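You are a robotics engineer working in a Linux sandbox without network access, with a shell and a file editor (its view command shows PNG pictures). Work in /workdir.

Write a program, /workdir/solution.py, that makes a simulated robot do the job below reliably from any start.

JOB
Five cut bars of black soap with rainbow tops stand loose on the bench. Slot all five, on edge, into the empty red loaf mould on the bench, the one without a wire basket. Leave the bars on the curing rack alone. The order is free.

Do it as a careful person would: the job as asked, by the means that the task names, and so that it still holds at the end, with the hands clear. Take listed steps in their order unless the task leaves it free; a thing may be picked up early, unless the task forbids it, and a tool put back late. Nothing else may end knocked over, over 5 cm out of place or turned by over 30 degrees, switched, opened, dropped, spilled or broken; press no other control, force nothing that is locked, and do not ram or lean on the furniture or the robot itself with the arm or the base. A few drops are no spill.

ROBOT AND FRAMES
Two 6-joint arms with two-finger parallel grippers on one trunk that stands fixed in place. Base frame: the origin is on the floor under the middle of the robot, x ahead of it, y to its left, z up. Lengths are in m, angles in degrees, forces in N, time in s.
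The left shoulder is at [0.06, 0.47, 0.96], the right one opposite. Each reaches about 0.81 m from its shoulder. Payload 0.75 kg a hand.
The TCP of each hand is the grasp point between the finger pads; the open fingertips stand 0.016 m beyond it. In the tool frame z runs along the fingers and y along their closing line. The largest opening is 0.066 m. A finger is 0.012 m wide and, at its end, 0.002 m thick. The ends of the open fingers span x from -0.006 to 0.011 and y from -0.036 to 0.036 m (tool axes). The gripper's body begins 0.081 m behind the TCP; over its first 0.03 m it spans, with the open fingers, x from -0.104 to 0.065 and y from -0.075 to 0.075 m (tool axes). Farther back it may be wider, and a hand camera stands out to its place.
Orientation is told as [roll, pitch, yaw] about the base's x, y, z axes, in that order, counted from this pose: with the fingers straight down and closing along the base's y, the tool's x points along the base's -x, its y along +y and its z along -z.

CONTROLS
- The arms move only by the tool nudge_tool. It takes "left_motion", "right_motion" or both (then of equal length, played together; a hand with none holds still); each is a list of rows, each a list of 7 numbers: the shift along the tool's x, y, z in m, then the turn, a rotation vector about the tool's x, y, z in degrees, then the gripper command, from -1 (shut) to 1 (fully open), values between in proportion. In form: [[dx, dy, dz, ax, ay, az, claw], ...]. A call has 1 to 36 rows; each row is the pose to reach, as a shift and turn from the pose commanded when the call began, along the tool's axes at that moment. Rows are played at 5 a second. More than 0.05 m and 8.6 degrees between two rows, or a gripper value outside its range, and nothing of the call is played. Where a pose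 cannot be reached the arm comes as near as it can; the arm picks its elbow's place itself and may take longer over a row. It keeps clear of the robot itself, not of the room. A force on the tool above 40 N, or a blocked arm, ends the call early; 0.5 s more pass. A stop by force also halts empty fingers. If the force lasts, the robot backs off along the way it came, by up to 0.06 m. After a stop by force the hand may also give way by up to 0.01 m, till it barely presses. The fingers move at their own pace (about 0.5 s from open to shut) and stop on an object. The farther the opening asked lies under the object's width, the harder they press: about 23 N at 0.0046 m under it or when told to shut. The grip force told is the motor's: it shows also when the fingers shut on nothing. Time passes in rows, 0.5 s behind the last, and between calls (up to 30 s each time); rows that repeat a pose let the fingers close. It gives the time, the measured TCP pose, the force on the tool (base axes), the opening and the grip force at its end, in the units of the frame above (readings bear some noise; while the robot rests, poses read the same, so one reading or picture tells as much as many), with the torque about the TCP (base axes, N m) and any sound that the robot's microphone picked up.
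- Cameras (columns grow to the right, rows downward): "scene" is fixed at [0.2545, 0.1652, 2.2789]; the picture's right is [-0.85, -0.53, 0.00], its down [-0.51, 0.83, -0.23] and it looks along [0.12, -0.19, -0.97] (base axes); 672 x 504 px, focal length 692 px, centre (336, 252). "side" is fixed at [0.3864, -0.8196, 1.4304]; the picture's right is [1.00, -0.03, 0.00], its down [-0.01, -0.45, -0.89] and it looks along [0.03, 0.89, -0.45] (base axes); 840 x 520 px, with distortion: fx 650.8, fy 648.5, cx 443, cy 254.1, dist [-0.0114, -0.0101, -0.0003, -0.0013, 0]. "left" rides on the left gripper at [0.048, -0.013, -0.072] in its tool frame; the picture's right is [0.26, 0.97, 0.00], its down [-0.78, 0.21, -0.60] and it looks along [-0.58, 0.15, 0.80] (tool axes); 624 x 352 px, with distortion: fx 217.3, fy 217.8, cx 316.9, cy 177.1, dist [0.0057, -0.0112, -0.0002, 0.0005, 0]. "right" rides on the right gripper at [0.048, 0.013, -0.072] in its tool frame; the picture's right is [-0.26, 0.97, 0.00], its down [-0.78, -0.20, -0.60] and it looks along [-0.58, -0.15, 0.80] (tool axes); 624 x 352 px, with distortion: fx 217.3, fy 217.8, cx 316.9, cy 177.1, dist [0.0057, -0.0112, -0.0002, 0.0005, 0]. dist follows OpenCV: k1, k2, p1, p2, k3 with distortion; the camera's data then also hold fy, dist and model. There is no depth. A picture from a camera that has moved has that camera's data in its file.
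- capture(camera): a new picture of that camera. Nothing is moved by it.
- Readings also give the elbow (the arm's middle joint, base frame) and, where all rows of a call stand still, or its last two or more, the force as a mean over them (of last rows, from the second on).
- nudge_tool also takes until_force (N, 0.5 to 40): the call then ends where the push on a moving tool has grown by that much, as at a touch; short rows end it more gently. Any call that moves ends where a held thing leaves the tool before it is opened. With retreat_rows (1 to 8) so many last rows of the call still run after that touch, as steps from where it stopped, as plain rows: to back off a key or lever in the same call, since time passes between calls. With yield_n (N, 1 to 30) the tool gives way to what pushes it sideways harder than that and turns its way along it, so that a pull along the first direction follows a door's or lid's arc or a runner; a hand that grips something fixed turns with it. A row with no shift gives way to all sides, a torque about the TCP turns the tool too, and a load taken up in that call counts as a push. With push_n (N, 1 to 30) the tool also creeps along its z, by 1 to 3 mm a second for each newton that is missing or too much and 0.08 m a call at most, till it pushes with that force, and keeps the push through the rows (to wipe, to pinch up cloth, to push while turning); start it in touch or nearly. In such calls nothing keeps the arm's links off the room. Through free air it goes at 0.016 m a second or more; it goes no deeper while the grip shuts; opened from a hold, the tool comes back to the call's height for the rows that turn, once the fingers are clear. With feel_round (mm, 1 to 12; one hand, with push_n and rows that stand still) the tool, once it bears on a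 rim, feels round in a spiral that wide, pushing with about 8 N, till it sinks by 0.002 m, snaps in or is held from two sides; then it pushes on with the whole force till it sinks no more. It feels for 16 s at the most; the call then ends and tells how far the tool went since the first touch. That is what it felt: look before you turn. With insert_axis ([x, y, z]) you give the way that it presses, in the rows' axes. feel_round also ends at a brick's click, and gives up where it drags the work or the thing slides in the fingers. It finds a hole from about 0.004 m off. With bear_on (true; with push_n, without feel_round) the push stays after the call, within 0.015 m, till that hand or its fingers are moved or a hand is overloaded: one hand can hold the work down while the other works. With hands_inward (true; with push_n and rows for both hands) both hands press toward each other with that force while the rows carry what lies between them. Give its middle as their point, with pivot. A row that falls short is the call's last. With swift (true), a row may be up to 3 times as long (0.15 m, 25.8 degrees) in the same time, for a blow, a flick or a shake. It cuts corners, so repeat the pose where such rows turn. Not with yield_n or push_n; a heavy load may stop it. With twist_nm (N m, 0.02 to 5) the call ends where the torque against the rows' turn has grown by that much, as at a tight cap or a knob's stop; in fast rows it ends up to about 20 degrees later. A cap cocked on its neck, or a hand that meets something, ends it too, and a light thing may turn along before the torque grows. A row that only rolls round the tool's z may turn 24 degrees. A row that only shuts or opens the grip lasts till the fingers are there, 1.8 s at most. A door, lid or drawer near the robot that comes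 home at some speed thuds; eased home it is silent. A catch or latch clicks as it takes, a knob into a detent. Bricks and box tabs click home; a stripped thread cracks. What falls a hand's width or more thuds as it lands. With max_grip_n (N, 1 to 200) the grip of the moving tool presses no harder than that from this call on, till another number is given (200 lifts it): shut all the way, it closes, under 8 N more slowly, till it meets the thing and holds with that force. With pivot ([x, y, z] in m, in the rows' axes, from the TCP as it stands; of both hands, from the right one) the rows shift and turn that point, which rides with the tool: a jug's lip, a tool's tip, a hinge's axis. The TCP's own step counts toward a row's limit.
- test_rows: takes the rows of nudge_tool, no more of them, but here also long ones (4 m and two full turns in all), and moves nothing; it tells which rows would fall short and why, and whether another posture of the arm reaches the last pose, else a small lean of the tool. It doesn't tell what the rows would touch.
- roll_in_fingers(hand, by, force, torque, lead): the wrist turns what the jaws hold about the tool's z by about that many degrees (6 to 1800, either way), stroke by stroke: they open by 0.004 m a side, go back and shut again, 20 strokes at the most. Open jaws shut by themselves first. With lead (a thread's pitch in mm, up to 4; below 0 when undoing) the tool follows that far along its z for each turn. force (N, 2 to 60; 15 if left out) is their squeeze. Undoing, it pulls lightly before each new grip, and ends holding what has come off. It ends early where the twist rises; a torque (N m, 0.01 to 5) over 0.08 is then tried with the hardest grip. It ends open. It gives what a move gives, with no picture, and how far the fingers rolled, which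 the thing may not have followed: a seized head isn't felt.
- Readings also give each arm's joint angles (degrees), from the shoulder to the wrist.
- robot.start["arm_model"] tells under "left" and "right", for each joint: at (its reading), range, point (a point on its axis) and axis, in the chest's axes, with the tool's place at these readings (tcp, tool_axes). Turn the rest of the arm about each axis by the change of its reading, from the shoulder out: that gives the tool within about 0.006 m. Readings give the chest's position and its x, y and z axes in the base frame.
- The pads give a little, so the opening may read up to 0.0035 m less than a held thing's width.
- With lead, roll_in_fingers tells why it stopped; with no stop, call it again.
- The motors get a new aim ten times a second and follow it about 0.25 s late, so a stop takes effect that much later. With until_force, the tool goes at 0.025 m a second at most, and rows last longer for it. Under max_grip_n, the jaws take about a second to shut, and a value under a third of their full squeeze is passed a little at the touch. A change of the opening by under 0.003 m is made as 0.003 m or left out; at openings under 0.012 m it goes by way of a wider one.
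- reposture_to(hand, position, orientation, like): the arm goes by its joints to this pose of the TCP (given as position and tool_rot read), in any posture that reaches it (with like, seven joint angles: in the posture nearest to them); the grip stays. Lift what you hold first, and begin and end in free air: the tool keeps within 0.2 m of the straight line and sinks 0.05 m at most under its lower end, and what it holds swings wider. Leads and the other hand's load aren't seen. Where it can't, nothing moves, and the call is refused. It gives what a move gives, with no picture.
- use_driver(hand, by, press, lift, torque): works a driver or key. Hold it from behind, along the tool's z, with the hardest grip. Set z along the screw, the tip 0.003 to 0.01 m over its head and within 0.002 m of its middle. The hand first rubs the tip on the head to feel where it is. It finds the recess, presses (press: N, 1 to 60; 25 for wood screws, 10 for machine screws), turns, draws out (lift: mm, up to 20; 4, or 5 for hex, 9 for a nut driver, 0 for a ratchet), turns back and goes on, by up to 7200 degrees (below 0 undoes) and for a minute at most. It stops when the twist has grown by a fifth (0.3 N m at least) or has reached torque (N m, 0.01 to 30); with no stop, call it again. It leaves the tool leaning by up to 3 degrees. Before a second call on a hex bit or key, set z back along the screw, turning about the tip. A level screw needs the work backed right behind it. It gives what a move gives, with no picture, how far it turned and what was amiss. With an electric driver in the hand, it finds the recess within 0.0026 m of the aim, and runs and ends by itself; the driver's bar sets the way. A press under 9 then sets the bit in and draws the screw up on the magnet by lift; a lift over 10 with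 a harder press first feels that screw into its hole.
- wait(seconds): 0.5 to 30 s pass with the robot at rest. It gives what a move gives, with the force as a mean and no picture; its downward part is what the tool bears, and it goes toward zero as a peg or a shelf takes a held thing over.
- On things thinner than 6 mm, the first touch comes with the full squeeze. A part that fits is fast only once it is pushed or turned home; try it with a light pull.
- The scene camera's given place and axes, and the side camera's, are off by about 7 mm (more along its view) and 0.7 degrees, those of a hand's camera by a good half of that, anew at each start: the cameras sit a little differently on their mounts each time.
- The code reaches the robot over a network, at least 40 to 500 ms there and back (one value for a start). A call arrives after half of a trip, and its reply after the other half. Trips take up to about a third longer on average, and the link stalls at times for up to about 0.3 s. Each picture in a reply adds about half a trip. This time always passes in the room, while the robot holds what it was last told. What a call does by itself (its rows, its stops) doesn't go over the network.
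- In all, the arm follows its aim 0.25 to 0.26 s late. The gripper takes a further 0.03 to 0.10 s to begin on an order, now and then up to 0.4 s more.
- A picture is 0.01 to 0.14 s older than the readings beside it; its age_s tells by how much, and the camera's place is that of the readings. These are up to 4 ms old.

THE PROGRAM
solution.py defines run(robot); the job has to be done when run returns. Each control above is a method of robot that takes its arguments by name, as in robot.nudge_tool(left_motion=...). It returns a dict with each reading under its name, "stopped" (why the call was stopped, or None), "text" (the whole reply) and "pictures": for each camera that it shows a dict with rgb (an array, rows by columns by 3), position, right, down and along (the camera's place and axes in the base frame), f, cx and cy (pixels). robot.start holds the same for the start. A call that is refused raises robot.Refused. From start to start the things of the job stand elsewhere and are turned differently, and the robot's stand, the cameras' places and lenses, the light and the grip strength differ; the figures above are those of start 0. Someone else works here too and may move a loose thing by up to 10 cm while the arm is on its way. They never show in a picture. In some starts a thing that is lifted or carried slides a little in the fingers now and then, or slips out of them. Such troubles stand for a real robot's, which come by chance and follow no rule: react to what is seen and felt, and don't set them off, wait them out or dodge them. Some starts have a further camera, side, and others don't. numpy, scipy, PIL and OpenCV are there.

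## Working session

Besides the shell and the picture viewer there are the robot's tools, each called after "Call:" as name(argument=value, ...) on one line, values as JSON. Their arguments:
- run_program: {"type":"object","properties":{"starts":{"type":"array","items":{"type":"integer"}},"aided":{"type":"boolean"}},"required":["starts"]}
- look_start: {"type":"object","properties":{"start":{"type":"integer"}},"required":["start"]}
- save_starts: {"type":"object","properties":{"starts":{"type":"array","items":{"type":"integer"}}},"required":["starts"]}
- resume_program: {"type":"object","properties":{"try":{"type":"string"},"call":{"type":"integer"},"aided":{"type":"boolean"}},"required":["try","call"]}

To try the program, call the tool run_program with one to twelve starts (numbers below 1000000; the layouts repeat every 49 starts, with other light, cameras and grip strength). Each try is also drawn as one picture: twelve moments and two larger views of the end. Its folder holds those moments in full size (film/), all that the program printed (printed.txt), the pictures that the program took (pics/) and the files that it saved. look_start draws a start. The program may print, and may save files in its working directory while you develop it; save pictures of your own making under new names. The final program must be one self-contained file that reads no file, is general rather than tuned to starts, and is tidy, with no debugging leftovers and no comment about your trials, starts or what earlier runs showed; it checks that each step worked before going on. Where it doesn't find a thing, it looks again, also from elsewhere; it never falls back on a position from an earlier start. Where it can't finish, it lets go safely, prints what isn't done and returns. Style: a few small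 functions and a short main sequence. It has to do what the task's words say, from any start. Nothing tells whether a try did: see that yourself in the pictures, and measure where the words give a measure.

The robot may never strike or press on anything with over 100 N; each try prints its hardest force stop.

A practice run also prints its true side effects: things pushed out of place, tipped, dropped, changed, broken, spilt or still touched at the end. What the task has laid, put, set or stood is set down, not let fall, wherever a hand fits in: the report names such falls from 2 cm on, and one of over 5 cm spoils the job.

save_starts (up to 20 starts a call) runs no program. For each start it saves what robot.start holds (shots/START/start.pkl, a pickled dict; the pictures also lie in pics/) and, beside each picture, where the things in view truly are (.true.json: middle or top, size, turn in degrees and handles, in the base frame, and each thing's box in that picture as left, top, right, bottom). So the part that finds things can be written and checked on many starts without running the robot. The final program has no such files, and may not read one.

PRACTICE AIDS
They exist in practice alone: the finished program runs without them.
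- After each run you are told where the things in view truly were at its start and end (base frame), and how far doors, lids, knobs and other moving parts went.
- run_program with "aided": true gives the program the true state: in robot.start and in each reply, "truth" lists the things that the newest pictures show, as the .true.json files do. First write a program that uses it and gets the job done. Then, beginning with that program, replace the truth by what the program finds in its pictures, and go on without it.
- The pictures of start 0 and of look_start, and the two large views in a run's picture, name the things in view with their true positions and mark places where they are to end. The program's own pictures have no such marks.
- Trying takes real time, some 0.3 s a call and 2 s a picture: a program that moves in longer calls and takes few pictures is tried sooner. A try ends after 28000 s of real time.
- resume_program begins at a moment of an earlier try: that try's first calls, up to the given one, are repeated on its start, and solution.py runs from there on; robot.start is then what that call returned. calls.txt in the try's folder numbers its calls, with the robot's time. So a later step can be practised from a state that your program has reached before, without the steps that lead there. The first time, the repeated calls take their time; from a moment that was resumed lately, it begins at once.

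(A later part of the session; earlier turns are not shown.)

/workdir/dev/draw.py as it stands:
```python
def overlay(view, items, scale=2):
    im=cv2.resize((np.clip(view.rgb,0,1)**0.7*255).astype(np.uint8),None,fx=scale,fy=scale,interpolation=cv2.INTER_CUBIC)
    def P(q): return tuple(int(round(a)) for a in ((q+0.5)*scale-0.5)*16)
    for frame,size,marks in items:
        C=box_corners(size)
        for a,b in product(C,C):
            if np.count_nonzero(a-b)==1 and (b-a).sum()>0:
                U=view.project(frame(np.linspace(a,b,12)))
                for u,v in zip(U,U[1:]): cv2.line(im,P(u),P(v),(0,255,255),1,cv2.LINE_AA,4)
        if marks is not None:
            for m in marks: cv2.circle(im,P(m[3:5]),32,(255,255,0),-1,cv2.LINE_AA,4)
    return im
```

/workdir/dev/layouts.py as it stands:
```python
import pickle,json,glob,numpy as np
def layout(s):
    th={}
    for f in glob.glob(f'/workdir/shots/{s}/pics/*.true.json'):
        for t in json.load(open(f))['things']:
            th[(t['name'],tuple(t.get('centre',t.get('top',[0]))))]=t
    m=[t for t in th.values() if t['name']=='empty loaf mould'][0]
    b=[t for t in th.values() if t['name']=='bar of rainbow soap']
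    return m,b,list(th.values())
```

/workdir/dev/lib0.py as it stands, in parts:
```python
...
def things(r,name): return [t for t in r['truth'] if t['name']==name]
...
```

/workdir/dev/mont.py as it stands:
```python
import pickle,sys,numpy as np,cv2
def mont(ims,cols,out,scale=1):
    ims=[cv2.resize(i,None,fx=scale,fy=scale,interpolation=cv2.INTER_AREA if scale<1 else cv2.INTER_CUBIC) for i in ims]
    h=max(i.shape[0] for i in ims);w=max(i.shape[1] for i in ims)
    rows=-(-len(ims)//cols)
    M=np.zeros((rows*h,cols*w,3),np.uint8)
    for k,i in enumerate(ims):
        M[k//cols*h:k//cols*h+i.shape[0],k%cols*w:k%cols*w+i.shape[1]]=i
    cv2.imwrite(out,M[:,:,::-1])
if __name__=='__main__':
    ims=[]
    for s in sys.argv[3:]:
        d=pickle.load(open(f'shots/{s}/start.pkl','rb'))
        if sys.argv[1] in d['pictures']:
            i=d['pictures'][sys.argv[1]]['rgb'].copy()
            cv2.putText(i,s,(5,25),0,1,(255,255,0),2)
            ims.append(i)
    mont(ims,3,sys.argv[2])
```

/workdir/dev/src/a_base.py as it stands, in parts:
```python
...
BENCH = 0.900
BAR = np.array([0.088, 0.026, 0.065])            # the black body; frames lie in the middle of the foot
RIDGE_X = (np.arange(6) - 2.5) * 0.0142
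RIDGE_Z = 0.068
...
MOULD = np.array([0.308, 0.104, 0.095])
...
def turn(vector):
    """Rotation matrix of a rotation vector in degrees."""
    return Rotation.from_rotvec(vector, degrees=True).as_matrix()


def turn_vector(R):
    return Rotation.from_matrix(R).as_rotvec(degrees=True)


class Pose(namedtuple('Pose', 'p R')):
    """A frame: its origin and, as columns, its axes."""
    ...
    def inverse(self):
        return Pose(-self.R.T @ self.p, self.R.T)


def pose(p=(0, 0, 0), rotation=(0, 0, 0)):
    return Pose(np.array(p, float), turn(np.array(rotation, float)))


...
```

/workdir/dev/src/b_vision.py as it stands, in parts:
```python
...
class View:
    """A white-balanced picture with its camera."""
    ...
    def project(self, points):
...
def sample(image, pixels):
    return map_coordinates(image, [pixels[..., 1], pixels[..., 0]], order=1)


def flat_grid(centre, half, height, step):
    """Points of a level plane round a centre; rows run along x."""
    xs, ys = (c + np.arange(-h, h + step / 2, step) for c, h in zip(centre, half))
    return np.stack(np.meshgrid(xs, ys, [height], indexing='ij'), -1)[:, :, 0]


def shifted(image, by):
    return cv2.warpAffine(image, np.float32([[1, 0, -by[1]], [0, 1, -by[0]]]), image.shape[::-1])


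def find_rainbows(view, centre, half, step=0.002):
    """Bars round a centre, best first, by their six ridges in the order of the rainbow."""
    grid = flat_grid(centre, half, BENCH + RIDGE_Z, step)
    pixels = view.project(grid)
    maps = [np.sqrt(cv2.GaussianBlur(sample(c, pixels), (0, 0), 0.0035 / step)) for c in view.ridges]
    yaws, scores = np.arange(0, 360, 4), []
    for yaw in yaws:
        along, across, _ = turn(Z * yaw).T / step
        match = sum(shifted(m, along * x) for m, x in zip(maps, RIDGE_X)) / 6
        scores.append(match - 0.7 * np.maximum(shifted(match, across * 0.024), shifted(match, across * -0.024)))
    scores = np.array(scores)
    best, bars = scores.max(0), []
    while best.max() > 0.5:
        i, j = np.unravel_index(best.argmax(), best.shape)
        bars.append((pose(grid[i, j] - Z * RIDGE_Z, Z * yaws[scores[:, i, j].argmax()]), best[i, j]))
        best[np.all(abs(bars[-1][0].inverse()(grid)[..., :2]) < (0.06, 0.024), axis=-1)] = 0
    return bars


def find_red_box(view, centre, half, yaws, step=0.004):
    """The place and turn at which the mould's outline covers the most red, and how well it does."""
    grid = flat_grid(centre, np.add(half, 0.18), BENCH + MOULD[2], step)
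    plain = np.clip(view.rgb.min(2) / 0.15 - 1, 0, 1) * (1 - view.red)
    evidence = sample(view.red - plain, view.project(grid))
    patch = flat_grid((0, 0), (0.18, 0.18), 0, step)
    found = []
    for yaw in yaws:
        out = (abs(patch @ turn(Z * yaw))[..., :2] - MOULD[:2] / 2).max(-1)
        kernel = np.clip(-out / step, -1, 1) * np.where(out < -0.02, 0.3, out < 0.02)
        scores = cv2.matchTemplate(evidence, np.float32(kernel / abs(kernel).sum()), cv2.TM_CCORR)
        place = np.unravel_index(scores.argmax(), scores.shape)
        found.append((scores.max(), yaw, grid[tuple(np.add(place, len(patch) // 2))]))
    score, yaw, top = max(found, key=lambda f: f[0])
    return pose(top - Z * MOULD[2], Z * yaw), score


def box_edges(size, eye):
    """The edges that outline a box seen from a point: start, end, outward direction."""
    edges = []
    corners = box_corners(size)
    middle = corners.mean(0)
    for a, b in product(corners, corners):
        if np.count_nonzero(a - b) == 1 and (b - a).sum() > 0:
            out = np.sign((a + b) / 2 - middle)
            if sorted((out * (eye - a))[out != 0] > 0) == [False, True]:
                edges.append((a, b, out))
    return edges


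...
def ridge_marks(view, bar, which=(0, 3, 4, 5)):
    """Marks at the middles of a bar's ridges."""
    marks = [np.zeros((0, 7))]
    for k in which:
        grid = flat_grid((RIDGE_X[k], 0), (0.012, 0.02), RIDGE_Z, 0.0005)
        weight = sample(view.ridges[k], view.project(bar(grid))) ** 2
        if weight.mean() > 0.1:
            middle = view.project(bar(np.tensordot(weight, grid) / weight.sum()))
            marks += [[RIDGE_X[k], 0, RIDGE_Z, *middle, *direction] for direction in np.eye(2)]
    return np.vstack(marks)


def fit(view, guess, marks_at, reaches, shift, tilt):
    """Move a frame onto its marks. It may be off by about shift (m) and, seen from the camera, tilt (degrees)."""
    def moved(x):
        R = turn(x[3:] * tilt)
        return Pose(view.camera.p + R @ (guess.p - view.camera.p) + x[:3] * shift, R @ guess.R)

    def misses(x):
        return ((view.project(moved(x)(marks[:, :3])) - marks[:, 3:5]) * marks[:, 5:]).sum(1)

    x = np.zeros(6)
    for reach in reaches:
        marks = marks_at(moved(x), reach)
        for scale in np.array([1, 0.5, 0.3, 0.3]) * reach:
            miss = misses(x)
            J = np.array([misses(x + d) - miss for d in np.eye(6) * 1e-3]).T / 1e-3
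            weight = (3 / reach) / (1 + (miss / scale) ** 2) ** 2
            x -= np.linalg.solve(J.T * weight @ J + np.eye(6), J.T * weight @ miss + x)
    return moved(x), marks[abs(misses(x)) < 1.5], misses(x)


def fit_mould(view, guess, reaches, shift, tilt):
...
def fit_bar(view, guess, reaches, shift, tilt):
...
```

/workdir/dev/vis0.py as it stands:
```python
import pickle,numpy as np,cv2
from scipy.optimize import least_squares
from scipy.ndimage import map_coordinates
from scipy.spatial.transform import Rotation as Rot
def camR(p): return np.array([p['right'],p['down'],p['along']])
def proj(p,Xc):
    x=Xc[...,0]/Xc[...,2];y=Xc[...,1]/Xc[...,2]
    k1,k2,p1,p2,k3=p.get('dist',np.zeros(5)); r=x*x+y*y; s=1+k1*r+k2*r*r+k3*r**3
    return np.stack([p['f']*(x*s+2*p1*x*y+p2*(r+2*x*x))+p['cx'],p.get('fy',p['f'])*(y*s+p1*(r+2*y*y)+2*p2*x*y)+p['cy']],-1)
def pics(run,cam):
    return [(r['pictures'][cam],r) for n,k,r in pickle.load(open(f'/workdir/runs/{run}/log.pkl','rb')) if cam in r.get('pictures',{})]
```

```bash
cd /workdir/dev; python3 - <<'E'
s=open('src/b_vision.py').read()
a=s.index('def find_rainbows'); b=s.index('def find_red_box')
s=s[:a]+'''def find_rainbows(view, centre, half, step=0.002):
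    """Bars round a centre, best first, by their six short ridges in the order of the rainbow."""
    grid = flat_grid(centre, half, BENCH + RIDGE_Z, step)
    pixels = view.project(grid)
    maps = [np.sqrt(cv2.GaussianBlur(sample(c, pixels), (0, 0), 0.0035 / step)) for c in view.ridges]
    yaws = np.arange(0, 360, 4)
    scores = np.array([sum(shifted(m, turn(Z * yaw)[:, 0] * x / step) for m, x in zip(maps, RIDGE_X)) / 6 for yaw in yaws])
    best, bars = scores.max(0), []
    while best.max() > 0.72:
        i, j = np.unravel_index(best.argmax(), best.shape)
        bar = pose(grid[i, j] - Z * RIDGE_Z, Z * yaws[scores[:, i, j].argmax()])
        beside = [min(sample(view.ridges[k], view.project(bar(flat_grid((RIDGE_X[k], y), (0.01, 0.004), RIDGE_Z, step)))).mean()
                      for k in (0, 4)) for y in (-0.028, 0.028)]
        if max(beside) < 0.2:
            bars.append((fit(view, bar, lambda b, _: ridge_marks(view, b), (3, 3), (0.01, 0.01, 0), (0, 0, 10))[0],best[i,j],max(beside)))
        best[np.all(abs(bar.inverse()(grid)[..., :2]) < (0.06, 0.024), axis=-1)] = 0
    return bars


'''+s[b:]
open('src/b_vision.py','w').write(s)
E
cat > t_scene.py <<'E'
import sys,pickle,time
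exec(open('/workdir/dev/src/a_base.py').read()+open('/workdir/dev/src/b_vision.py').read()+open('/workdir/dev/draw.py').read())
from layouts import layout
from mont import mont
def yaw(P): return np.degrees(np.arctan2(P.R[1,0],P.R[0,0]))
ims=[]
for s in range(int(sys.argv[1]),int(sys.argv[2])):
    d=pickle.load(open(f'/workdir/shots/{s}/start.pkl','rb')); m,b,_=layout(s)
    t=time.time(); v=View(d['pictures']['scene'])
    F=find_rainbows(v,(0.42,0),(0.33,0.6))
    M,sc=find_red_box(v,(0.42,0),(0.25,0.4),np.arange(-90,90,4))
    M2,mk,e=fit_mould(v,M,(10,6,4),np.array([0.03,0.03,0.0]),np.array([0,0,8]))
    t=time.time()-t
    o=['M %.2f %d (%d,%d,%.1f)'%(sc,len(mk),*((M2.p-m['centre'])*1e3)[:2],(yaw(M2)-m['yaw']+90)%180-90)]
    for bar,sc,bs in F[:8]:
        k=min(b,key=lambda t:np.linalg.norm(bar.p[:2]-t['centre'][:2])); e=bar.p[:2]-k['centre'][:2]
        dy=(yaw(bar)-k['yaw']+180)%360-180
        o.append('%.2f(%d,%d,%d)'%(sc,*(e*1e3),dy) if np.linalg.norm(e)<0.045 else '[%.2f %.2f]'%(sc,bs))
    print(s,' '.join(o))
    if s in (10,19,24,12,21,39):
        im=overlay(v,[(M2,MOULD,mk)],3); c=(v.project(M2.p)*3).astype(int); im=np.pad(im,((330,330),(330,330),(0,0))); ims.append(im[c[1]:c[1]+660,c[0]:c[0]+660])
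mont(ims,3,'/tmp/z.png',0.8)
E
python3 t_scene.py 0 60
```

```text
0 M 0.75 73 (6,-10,0.1) 0.97(2,-6,0) 0.97(3,-7,0) 0.96(8,-11,1) 0.95(8,-11,5) 0.94(12,-10,0)
1 M 0.76 42 (0,0,0.1) 0.97(0,-3,0) 0.96(1,-4,2) 0.96(1,-3,-2) 0.95(0,-3,0) 0.94(-2,-1,-7)
2 M 0.66 42 (-4,-26,-5.8) 0.96(-2,-26,-4) 0.96(-3,-30,2) 0.96(-4,-28,1) 0.95(-2,-31,2) 0.95(-3,-32,0) [0.75 0.12] [0.72 0.18]
3 M 0.76 49 (-3,-8,-0.1) 0.97(-3,-9,1) 0.97(-1,-9,0) 0.97(0,-7,0) 0.96(-3,-9,4) 0.96(-1,-8,-5)
4 M 0.75 49 (6,-37,-6.8) 0.97(10,-24,1) 0.97(10,-24,0) 0.97(13,-24,1) 0.96(9,-27,-5) 0.96(11,-25,-2) [0.77 0.14] [0.75 0.14]
5 M 0.78 81 (0,-13,0.3) 0.96(1,-10,0) 0.96(-3,-13,-1) 0.96(-1,-13,2) 0.96(-1,-12,-1) 0.95(2,-10,-4)
6 M 0.76 56 (-2,20,0.7) 0.96(1,21,0) 0.96(2,20,0) 0.96(3,16,7) 0.96(3,22,0) 0.94(1,19,5)
7 M 0.56 52 (-2,0,1.3) 0.97(3,10,-3) 0.96(2,8,4) 0.96(1,8,4) 0.96(-3,6,0) 0.88(0,7,3)
8 M 0.69 57 (7,7,-0.7) 0.96(8,12,0) 0.96(9,12,0) 0.96(8,11,-1) 0.96(7,11,0) 0.96(6,11,0)
9 M 0.74 53 (6,10,0.2) 0.96(7,10,-4) 0.95(6,11,-5) 0.76(5,11,-1)
10 M 0.75 66 (-12,-3,1.5) 0.97(-5,-5,0) 0.97(-7,0,1) 0.97(-5,-1,0) 0.96(-4,-3,2) 0.96(-6,-4,-2)
11 M 0.61 48 (3,-4,-1.1) 0.97(4,-4,1) 0.96(6,-7,-1) 0.96(2,-4,0) 0.95(9,-6,2) 0.95(4,-4,-1) [0.76 0.19] [0.76 0.11]
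12 M 0.58 40 (-9,7,1.3) 0.96(-4,8,-2) 0.95(-5,9,1) 0.95(-5,9,0) 0.86(-3,12,9) 0.79(-3,7,-7) [0.75 0.12] [0.74 0.00]
13 M 0.69 64 (0,6,0.3) 0.97(3,2,0) 0.97(5,2,0) 0.96(1,2,-1) 0.96(2,8,-3) 0.94(0,8,-2)
14 M 0.75 61 (-4,11,-0.9) 0.96(-4,15,-4) 0.96(0,13,-2) 0.96(-5,13,0) 0.96(1,15,-6) 0.95(-1,14,-1)
15 M 0.55 59 (6,-10,0.4) 0.97(7,-10,1) 0.96(7,-10,4) 0.96(9,-11,4) 0.95(0,-7,0) 0.95(3,-7,0)
16 M 0.69 41 (-7,-14,-0.2) 0.96(-6,-11,-5) 0.96(-9,-11,4) 0.95(-5,-15,-1)
17 M 0.77 60 (-14,2,-0.9) 0.96(-9,6,0) 0.96(-10,4,3) 0.96(-7,3,-2) 0.96(-5,5,1) 0.96(-8,7,1)
18 M 0.73 22 (-7,6,-0.1) 0.97(-7,6,0) 0.97(-8,7,-2) 0.96(-8,1,2) 0.96(-7,5,6) 0.78(-9,0,9)
19 M 0.72 48 (-2,-37,4.8) 0.96(-8,-3,-1) 0.96(-8,-1,0) 0.96(-8,0,-2) 0.95(-10,-1,4) 0.94(-4,2,-7)
20 M 0.66 82 (-5,15,0.8) 0.97(-4,14,0) 0.96(-3,14,0) 0.96(-6,15,-7) 0.96(-6,12,5) 0.95(-2,12,1)
21 M 0.70 31 (0,21,11.7) 0.96(8,-3,-3) 0.96(4,-6,2) 0.96(6,0,3) 0.95(6,-8,0) 0.94(3,-2,1)
22 M 0.75 36 (-3,15,0.7) 0.97(-1,-4,-1) 0.97(-2,-3,0) 0.96(0,-2,0) 0.95(0,-2,5) 0.95(2,0,-6)
23 M 0.74 29 (-5,0,-0.8) 0.97(-4,-1,3) 0.97(-7,-10,-5) 0.97(-4,-7,-4) 0.97(-1,-2,2) 0.95(-5,0,2)
24 M 0.60 33 (2,-1,-0.4) 0.96(10,3,-6) 0.96(11,5,4) 0.96(14,3,-2) 0.96(13,6,1) 0.96(13,5,-2)
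25 M 0.59 61 (21,8,0.6) 0.96(22,13,-1) 0.96(20,15,-3) 0.95(20,18,0) 0.95(22,12,-4) 0.94(20,12,0)
26 M 0.82 71 (-8,13,0.2) 0.96(-8,7,2) 0.96(-9,9,0) 0.96(-6,8,0) 0.96(-10,9,0) 0.96(-6,7,0) [0.78 0.20] [0.72 0.12]
27 M 0.76 60 (3,7,-0.5) 0.97(5,1,-4) 0.97(4,0,-1) 0.96(8,0,4) 0.96(5,0,-2) 0.79(2,1,8)
28 M 0.68 76 (-9,-2,0.1) 0.96(-3,-2,-1) 0.96(-9,-1,1) 0.96(-3,-2,1) 0.89(-12,-4,-11)
29 M 0.83 72 (-6,5,0.9) 0.96(-6,0,1) 0.96(-6,0,0) 0.96(-4,0,0) 0.96(-3,1,1) 0.86(-8,-2,9) [0.74 0.19]
30 M 0.76 76 (2,6,-0.9) 0.97(8,5,0) 0.97(8,4,-4) 0.97(2,3,-5) 0.96(0,3,-6) 0.94(0,0,-2)
31 M 0.85 70 (10,4,-0.1) 0.96(11,3,1) 0.96(11,4,-2) 0.96(11,4,3) 0.96(10,3,0) 0.95(10,3,0) [0.75 0.04]
32 M 0.67 80 (-3,27,-1.0) 0.97(-6,23,0) 0.96(-5,28,1) 0.96(-6,23,0) 0.96(-3,27,-2) 0.95(-6,22,-2) [0.77 0.09]
33 M 0.65 42 (-4,3,-0.1) 0.96(-2,7,-3) 0.96(-3,10,-5) 0.96(-3,9,0) 0.96(-3,6,0)
34 M 0.78 60 (0,-4,0.4) 0.96(4,-3,0) 0.96(2,-11,-2) 0.96(1,-4,0) 0.96(5,-1,-2) 0.95(5,-9,2)
35 M 0.77 76 (-8,5,-0.4) 0.97(-3,7,1) 0.96(-4,5,1) 0.96(-5,4,0) 0.96(-4,2,2) 0.96(-8,6,1)
36 M 0.63 64 (1,7,-2.4) 0.94(-2,3,1) 0.94(3,0,0) 0.93(2,2,-5) 0.92(-2,1,-1) 0.81(-3,-3,-9)
37 M 0.71 76 (-6,6,0.2) 0.96(-5,9,0) 0.96(-5,8,0) 0.95(-4,11,1) 0.93(-5,10,0) [0.76 0.15] [0.75 0.10] [0.75 0.09]
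38 M 0.84 42 (8,-9,0.1) 0.97(7,-7,0) 0.96(7,-7,0) 0.96(8,-8,0) 0.95(9,-10,2)
39 M 0.74 44 (-29,-10,6.2) 0.96(-25,-9,1) 0.96(-25,-5,-2) 0.95(-28,-5,-1) 0.95(-22,-6,4) 0.75(-28,-7,-13)
40 M 0.49 35 (4,-17,-7.2) 0.96(4,-14,-2) 0.96(-3,-12,-1) 0.94(1,-16,-6) 0.93(-6,-14,-2) 0.78(-4,-14,-2)
41 M 0.65 59 (-3,3,-2.2) 0.97(3,2,1) 0.97(1,2,0) 0.97(0,2,0) 0.96(-1,4,-1) 0.96(0,5,-1)
42 M 0.70 82 (-7,0,1.1) 0.97(-4,0,0) 0.96(-7,0,0) 0.96(-4,0,0) 0.96(-5,0,0) 0.96(-7,1,6)
43 M 0.69 61 (0,-4,0.4) 0.97(2,-11,0) 0.96(0,-2,-1) 0.96(2,-7,0) 0.96(-2,-2,1) 0.95(4,-11,2)
44 M 0.68 53 (3,-23,4.3) 0.97(2,-11,0) 0.96(2,-9,0) 0.96(2,-7,-2) 0.95(2,-8,0) 0.94(3,-8,1)
45 M 0.70 60 (17,-7,-2.7) 0.96(18,-14,0) 0.95(19,-10,0) 0.94(16,-11,8) 0.92(19,-12,2)
46 M 0.74 42 (-2,1,5.6) 0.97(8,1,0) 0.97(9,1,0) 0.96(11,0,-1) 0.96(8,0,1) 0.95(10,-1,-1) [0.73 0.06]
47 M 0.63 62 (-3,2,-0.5) 0.97(-3,5,-1) 0.96(-2,5,0) 0.96(-4,5,0) 0.96(-1,2,4) 0.94(-2,3,2)
48 M 0.69 60 (11,-14,-0.7) 0.97(15,-11,-1) 0.96(11,-12,3) 0.96(13,-8,-2) 0.96(16,-11,0) 0.95(14,-9,-1)
49 M 0.65 76 (10,25,-0.7) 0.97(11,20,1) 0.97(10,19,0) 0.96(10,22,5) 0.95(10,19,-1) 0.94(10,19,1)
50 M 0.83 77 (3,4,-1.5) 0.96(6,-2,-2) 0.96(6,0,-2) 0.96(5,-2,0) 0.96(3,-1,1)
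51 M 0.73 65 (-16,-8,1.8) 0.96(-12,-5,2) 0.95(-17,-9,-2) 0.93(-20,-9,14)
52 M 0.77 69 (-5,4,1.1) 0.97(-4,-1,1) 0.97(-3,3,0) 0.96(-1,0,-1) 0.96(-3,0,2) 0.96(-4,3,-5) [0.78 0.15]
53 M 0.74 38 (-18,-41,-12.4) 0.97(-11,-19,1) 0.96(-10,-19,0) 0.96(-12,-24,-5) 0.95(-9,-24,-2)
54 M 0.79 42 (8,-1,-0.4) 0.97(7,-4,0) 0.96(7,-5,0) 0.96(8,-4,0) 0.94(7,-4,0)
55 M 0.66 46 (18,-2,0.7) 0.97(16,3,2) 0.97(19,0,0) 0.96(17,1,6) 0.96(17,0,6)
56 M 0.60 42 (0,-7,0.4) 0.96(3,0,0) 0.94(4,0,0) 0.91(4,3,-9) 0.88(2,6,5) [0.75 0.15]
57 M 0.80 41 (1,-3,0.1) 0.96(3,-7,-3) 0.96(0,-2,3) 0.96(0,-2,0) 0.95(4,-3,0) 0.92(8,-5,11)
58 M 0.78 58 (15,-1,-0.6) 0.96(14,1,2) 0.96(13,0,-4) 0.96(17,7,2) 0.96(17,4,0) 0.94(17,4,-11)
59 M 0.86 35 (1,-9,-1.8) 0.97(8,8,1) 0.97(8,9,0) 0.97(11,8,0) 0.96(12,10,-2) 0.96(10,9,1)
```

View /tmp/z.png

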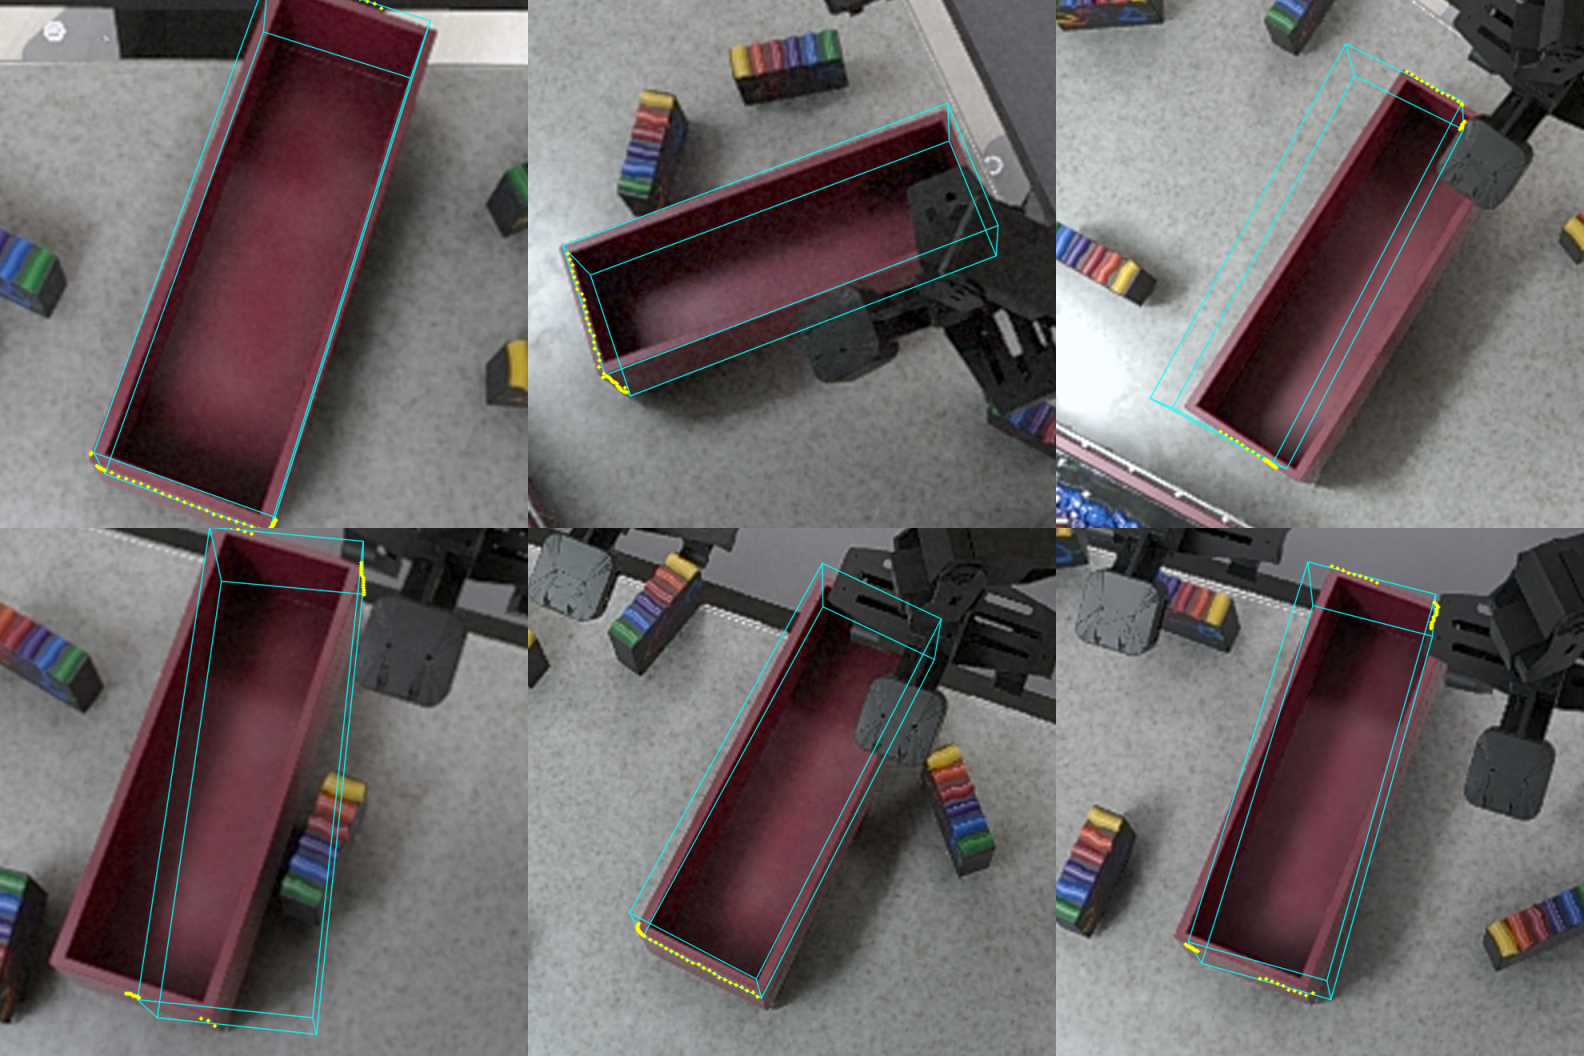

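```bash
cd /workdir/dev; python3 - <<'E'
s=open('src/b_vision.py').read()
s=s.replace("out = np.sign((a + b) / 2 - middle)","out = np.sign(a - middle) * (a == b)")
s=s.replace('''        R = turn(x[3:] * tilt)
        return Pose(view.camera.p + R @ (guess.p - view.camera.p) + x[:3] * shift, R @ guess.R)
''','''        return Pose(guess.p + x[:3] * shift, turn(x[3:] * tilt) @ guess.R)
''').replace("and, seen from the camera, tilt","and tilt")
s=s.replace("(0.01, 0.01, 0), (0, 0, 10)","(0.01, 0.01, 0), (0, 0, 20)").replace("best.max() > 0.72","best.max() > 0.83").replace("max(beside) < 0.2","max(beside) < 0.3")
open('src/b_vision.py','w').write(s)
E
python3 t_scene.py 0 60 | cut -c1-130 | awk 'NR%2==1'
```

```text
0 M 0.75 158 (6,-9,0.6) 0.97(2,-6,1) 0.97(3,-7,0) 0.96(8,-12,1) 0.95(9,-12,1) 0.94(12,-11,0)
2 M 0.66 121 (-2,-31,-1.6) 0.96(-2,-26,-1) 0.96(-4,-30,0) 0.96(-3,-28,0) 0.95(-3,-32,0) 0.95(-4,-32,0)
4 M 0.75 165 (7,-23,0.1) 0.97(10,-24,0) 0.97(9,-24,0) 0.97(13,-24,1) 0.96(11,-25,0) 0.96(12,-25,0)
6 M 0.76 174 (-2,21,0.6) 0.96(1,21,0) 0.96(1,20,0) 0.96(1,19,0) 0.96(3,22,-1) 0.94(1,19,6)
8 M 0.69 161 (6,12,-0.0) 0.96(8,12,0) 0.96(9,12,0) 0.96(8,12,0) 0.96(7,11,0) 0.96(6,11,0)
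10 M 0.75 154 (-11,0,0.4) 0.97(-6,-5,0) 0.97(-7,0,0) 0.97(-5,-1,0) 0.96(-4,-3,3) 0.96(-7,-5,0)
12 M 0.58 105 (-9,9,0.3) 0.96(-4,8,0) 0.95(-6,9,0) 0.95(-5,9,0) 0.86(-3,12,7)
14 M 0.75 181 (-4,12,-0.7) 0.96(-4,16,0) 0.96(1,13,0) 0.96(-5,13,0) 0.96(0,14,0) 0.95(-1,14,-2)
16 M 0.69 144 (-6,-12,0.4) 0.96(-5,-10,-2) 0.96(-8,-12,0) 0.95(-5,-15,-1)
18 M 0.73 134 (-7,4,0.3) 0.97(-8,6,0) 0.97(-9,7,0) 0.96(-8,1,1) 0.96(-7,1,0)
20 M 0.66 194 (-5,15,0.8) 0.97(-4,14,0) 0.96(-3,14,0) 0.96(-5,15,-1) 0.96(-6,12,5) 0.95(-4,10,4)
22 M 0.75 155 (-4,-3,0.7) 0.97(-1,-4,0) 0.97(-2,-3,0) 0.96(0,-2,0) 0.95(-1,0,0) 0.95(2,0,-6)
24 M 0.60 116 (4,5,0.6) 0.96(11,3,-1) 0.96(10,4,0) 0.96(13,4,1) 0.96(13,6,1) 0.96(12,4,1)
26 M 0.82 143 (-8,10,0.0) 0.96(-8,7,1) 0.96(-9,9,0) 0.96(-6,9,0) 0.96(-10,9,1) 0.96(-6,7,0)
28 M 0.68 195 (-8,-2,0.9) 0.96(-3,-2,0) 0.96(-9,-1,1) 0.96(-2,-2,1) 0.89(-8,-3,1)
30 M 0.76 161 (2,3,-1.0) 0.97(7,5,0) 0.97(8,5,-1) 0.97(2,2,1) 0.96(1,2,-1) 0.94(0,0,0)
32 M 0.67 196 (-5,27,-0.1) 0.97(-6,23,0) 0.96(-5,28,0) 0.96(-6,23,0) 0.96(-4,28,0) 0.95(-6,22,-1)
34 M 0.78 159 (0,-4,0.5) 0.96(4,-3,0) 0.96(1,-10,0) 0.96(1,-4,0) 0.96(5,-2,0) 0.95(5,-9,0)
36 M 0.63 138 (1,0,-1.0) 0.94(-2,3,1) 0.94(3,0,0) 0.93(1,0,0) 0.92(-2,1,-1)
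38 M 0.84 166 (8,-7,0.5) 0.97(7,-7,0) 0.96(7,-7,0) 0.96(8,-8,0) 0.95(9,-9,0)
40 M 0.49 77 (2,-10,0.7) 0.96(4,-14,-1) 0.96(-3,-12,0) 0.94(1,-16,-1) 0.93(-5,-14,-1)
42 M 0.70 186 (-7,1,0.5) 0.97(-4,1,0) 0.96(-7,0,0) 0.96(-4,0,0) 0.96(-5,0,0) 0.96(-5,1,2)
44 M 0.68 94 (6,-10,-1.1) 0.97(2,-10,0) 0.96(3,-9,0) 0.96(2,-7,0) 0.95(2,-8,0) 0.94(3,-8,0)
46 M 0.74 111 (7,0,1.4) 0.97(8,1,0) 0.97(9,1,0) 0.96(11,0,0) 0.96(9,0,0) 0.95(9,-1,1)
48 M 0.69 99 (13,-11,0.6) 0.97(15,-11,0) 0.96(12,-11,1) 0.96(13,-8,0) 0.96(16,-12,0) 0.95(13,-8,0)
50 M 0.83 173 (3,0,0.3) 0.96(6,-2,0) 0.96(5,-1,0) 0.96(5,-2,0) 0.96(3,-1,0)
52 M 0.77 190 (-5,3,0.6) 0.97(-3,-1,0) 0.97(-3,3,0) 0.96(-1,0,-2) 0.96(-2,0,0) 0.96(-4,4,0)
54 M 0.79 166 (8,-3,-0.0) 0.97(7,-4,0) 0.96(7,-5,0) 0.96(8,-4,0) 0.94(7,-4,0)
56 M 0.60 70 (1,-2,-1.7) 0.96(3,0,1) 0.94(4,0,0) 0.91(6,1,-2) 0.88(5,1,-7)
58 M 0.78 163 (13,3,1.4) 0.96(14,1,1) 0.96(12,1,1) 0.96(17,6,1) 0.96(17,4,0) 0.94(20,5,-4)
```

View /tmp/z.png

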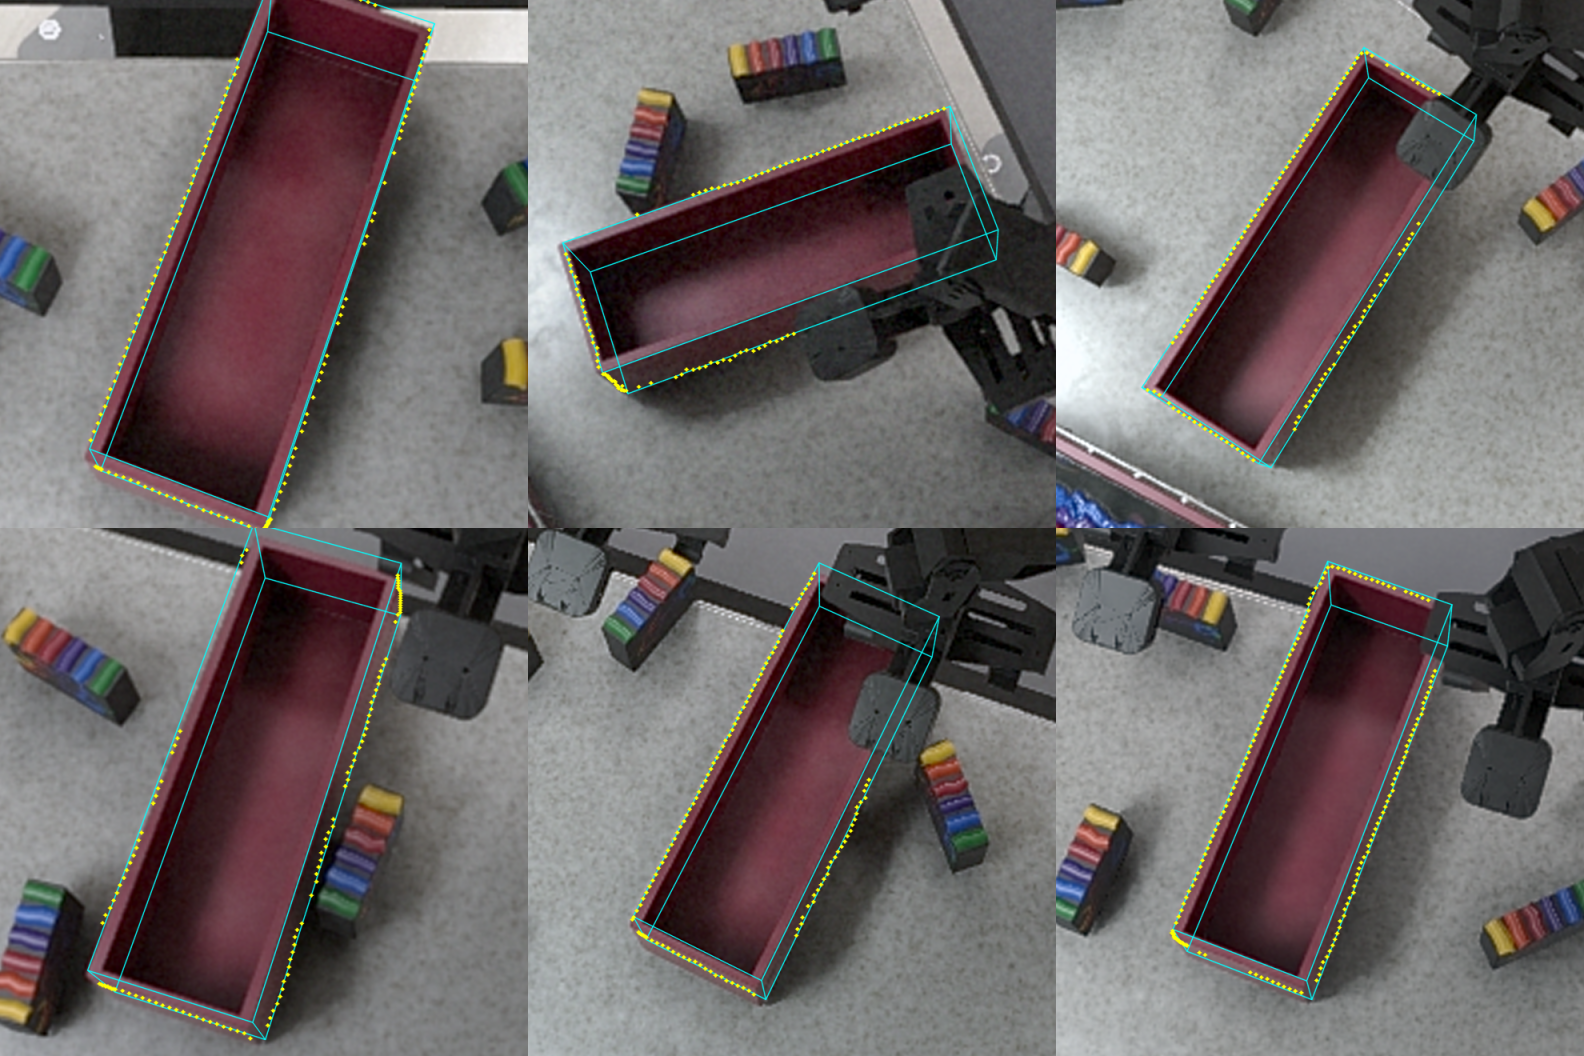

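```bash
cd /workdir/dev; sed -i 's/weight.mean() > 0.1:/weight.mean() > 0.04:/' src/b_vision.py; cat > t_wrist.py <<'E'
import sys,pickle,time
exec(open('/workdir/dev/src/a_base.py').read()+open('/workdir/dev/src/b_vision.py').read()+open('/workdir/dev/draw.py').read())
from mont import mont
from vis0 import pics
from lib0 import things
ims=[]
P=pics('005_start22','right')
for i in (1,2,3,4,5,12,13,14):
    p,r=P[i]; v=View(p); m=things(P[0][1],'empty loaf mould')[0]
    M,sc=find_red_box(v,np.add(m['centre'][:2],0.02),(0.06,0.06),m['yaw']+np.arange(-12,13,2))
    M2,mk,e=fit_mould(v,M,(20,12,6,3,2),0.02,4)
    print(i,'%.2f'%sc,np.round((M2.p-m['centre']+[0,0,0.047])*1e3,1),np.round(turn_vector(M2.R),2),len(mk),len(e),np.median(abs(e)).round(2))
    ims.append(overlay(v,[(M2,MOULD,mk)]))
mont(ims,2,'/tmp/z.png',0.7)
ims=[]
for run,cam,idx in (('005_start22','right',range(6,11)),('007_start5','right',range(2,8)),('007_start5','left',range(1,5))):
  P=pics(run,cam)
  for i in idx:
    p,r=P[i]; v=View(p); t=np.array(r['state'][cam+'_position'])
    b=min(things(r,'bar of rainbow soap'),key=lambda b:np.linalg.norm(b['centre'][:2]-t[:2]))
    F=find_rainbows(v,b['centre'][:2],(0.09,0.09),0.001)
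    if not F: print(run,i,'none'); continue
    B=min(F,key=lambda f:np.linalg.norm(f[0].p[:2]-t[:2]))
    B2,mk,e=fit_bar(v,B[0],(10,6,3,2),0.015,4)
    print(run,i,'%.2f'%B[1],np.round((B2.p-b['centre']+[0,0,0.036])*1e3,1),np.round(turn_vector(B2.R@turn(-Z*b['yaw'])),2),len(mk),len(e),np.median(abs(e)).round(2))
    ims.append(overlay(v,[(B2,BAR,mk)])[50:650,330:930])
mont(ims,5,'/tmp/z2.png',0.6)
E
python3 t_wrist.py
```

```text
1 0.61 [-9.2 -0.7  8.9] [  -3.74    3.67 -177.46] 123 123 0.2
2 0.71 [-10.5   0.3  10.7] [  -3.3     3.96 -177.32] 132 132 0.21
3 0.56 [-5.8 -2.4  9.1] [  -3.63    3.92 -178.51] 121 121 0.23
4 0.56 [-10.5  -1.2   8.8] [  -4.81    3.74 -177.51] 99 99 0.15
5 0.53 [-1.9 -1.9 10.1] [  -3.15    4.29 -179.01] 112 112 0.24
12 0.45 [-9.3 -1.8  8.8] [  -3.14    3.35 -177.81] 84 84 0.17
13 0.40 [-8.3 -3.1  5.6] [   4.48    2.01 -179.3 ] 73 73 0.15
14 0.42 [-10.4  -2.    8.5] [  -3.22    3.52 -177.67] 89 89 0.12
005_start22 6 0.96 [-11.3   2.6   4.7] [0.9  0.55 1.83] 61 63 0.23
005_start22 7 0.96 [-7.7 -2.3  5.1] [-0.07  0.45  0.89] 63 63 0.19
005_start22 8 0.96 [-7.6 -5.9  3.3] [-0.99  2.01  0.68] 8 8 0.15
005_start22 9 0.95 [-6.2 -8.8  3. ] [-1.29  2.59  0.53] 8 8 0.12
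005_start22 10 0.95 [-3.7 -6.9  4.3] [-0.66  0.09 -1.18] 57 59 0.24
007_start5 2 0.95 [ 0.1 -1.  -2.5] [ 0.61 -0.69  0.39] 8 8 0.11
007_start5 3 0.94 [ 0.6 -1.3 -0.7] [ 0.08 -0.09  0.52] 8 8 0.11
007_start5 4 0.96 [ 0.1 -0.5  0. ] [ 0.49 -0.36  0.22] 8 8 0.08
007_start5 5 0.95 [0.8 0.2 0.4] [ 0.68  0.09 -0.05] 65 65 0.24
007_start5 6 0.96 [-1.1 -1.7 -0.5] [0.35 0.78 0.08] 65 65 0.26
007_start5 7 0.92 [ 0.7 -1.3  1.4] [ 0.03 -0.02  0.06] 63 65 0.25
007_start5 1 0.94 [  5.8   4.2 -13.2] [ 0.32 -0.13 -1.28] 8 8 0.09
007_start5 2 0.88 [  3.1   2.9 -10.3] [ 3.06 -5.86 -2.9 ] 65 65 0.06
007_start5 3 0.94 [  4.3   4.2 -10.6] [ 0.39  0.   -0.74] 8 8 0.06
007_start5 4 0.88 [ 1.6  2.6 -9.9] [ 3.5  -5.33 -2.51] 65 65 0.24
```

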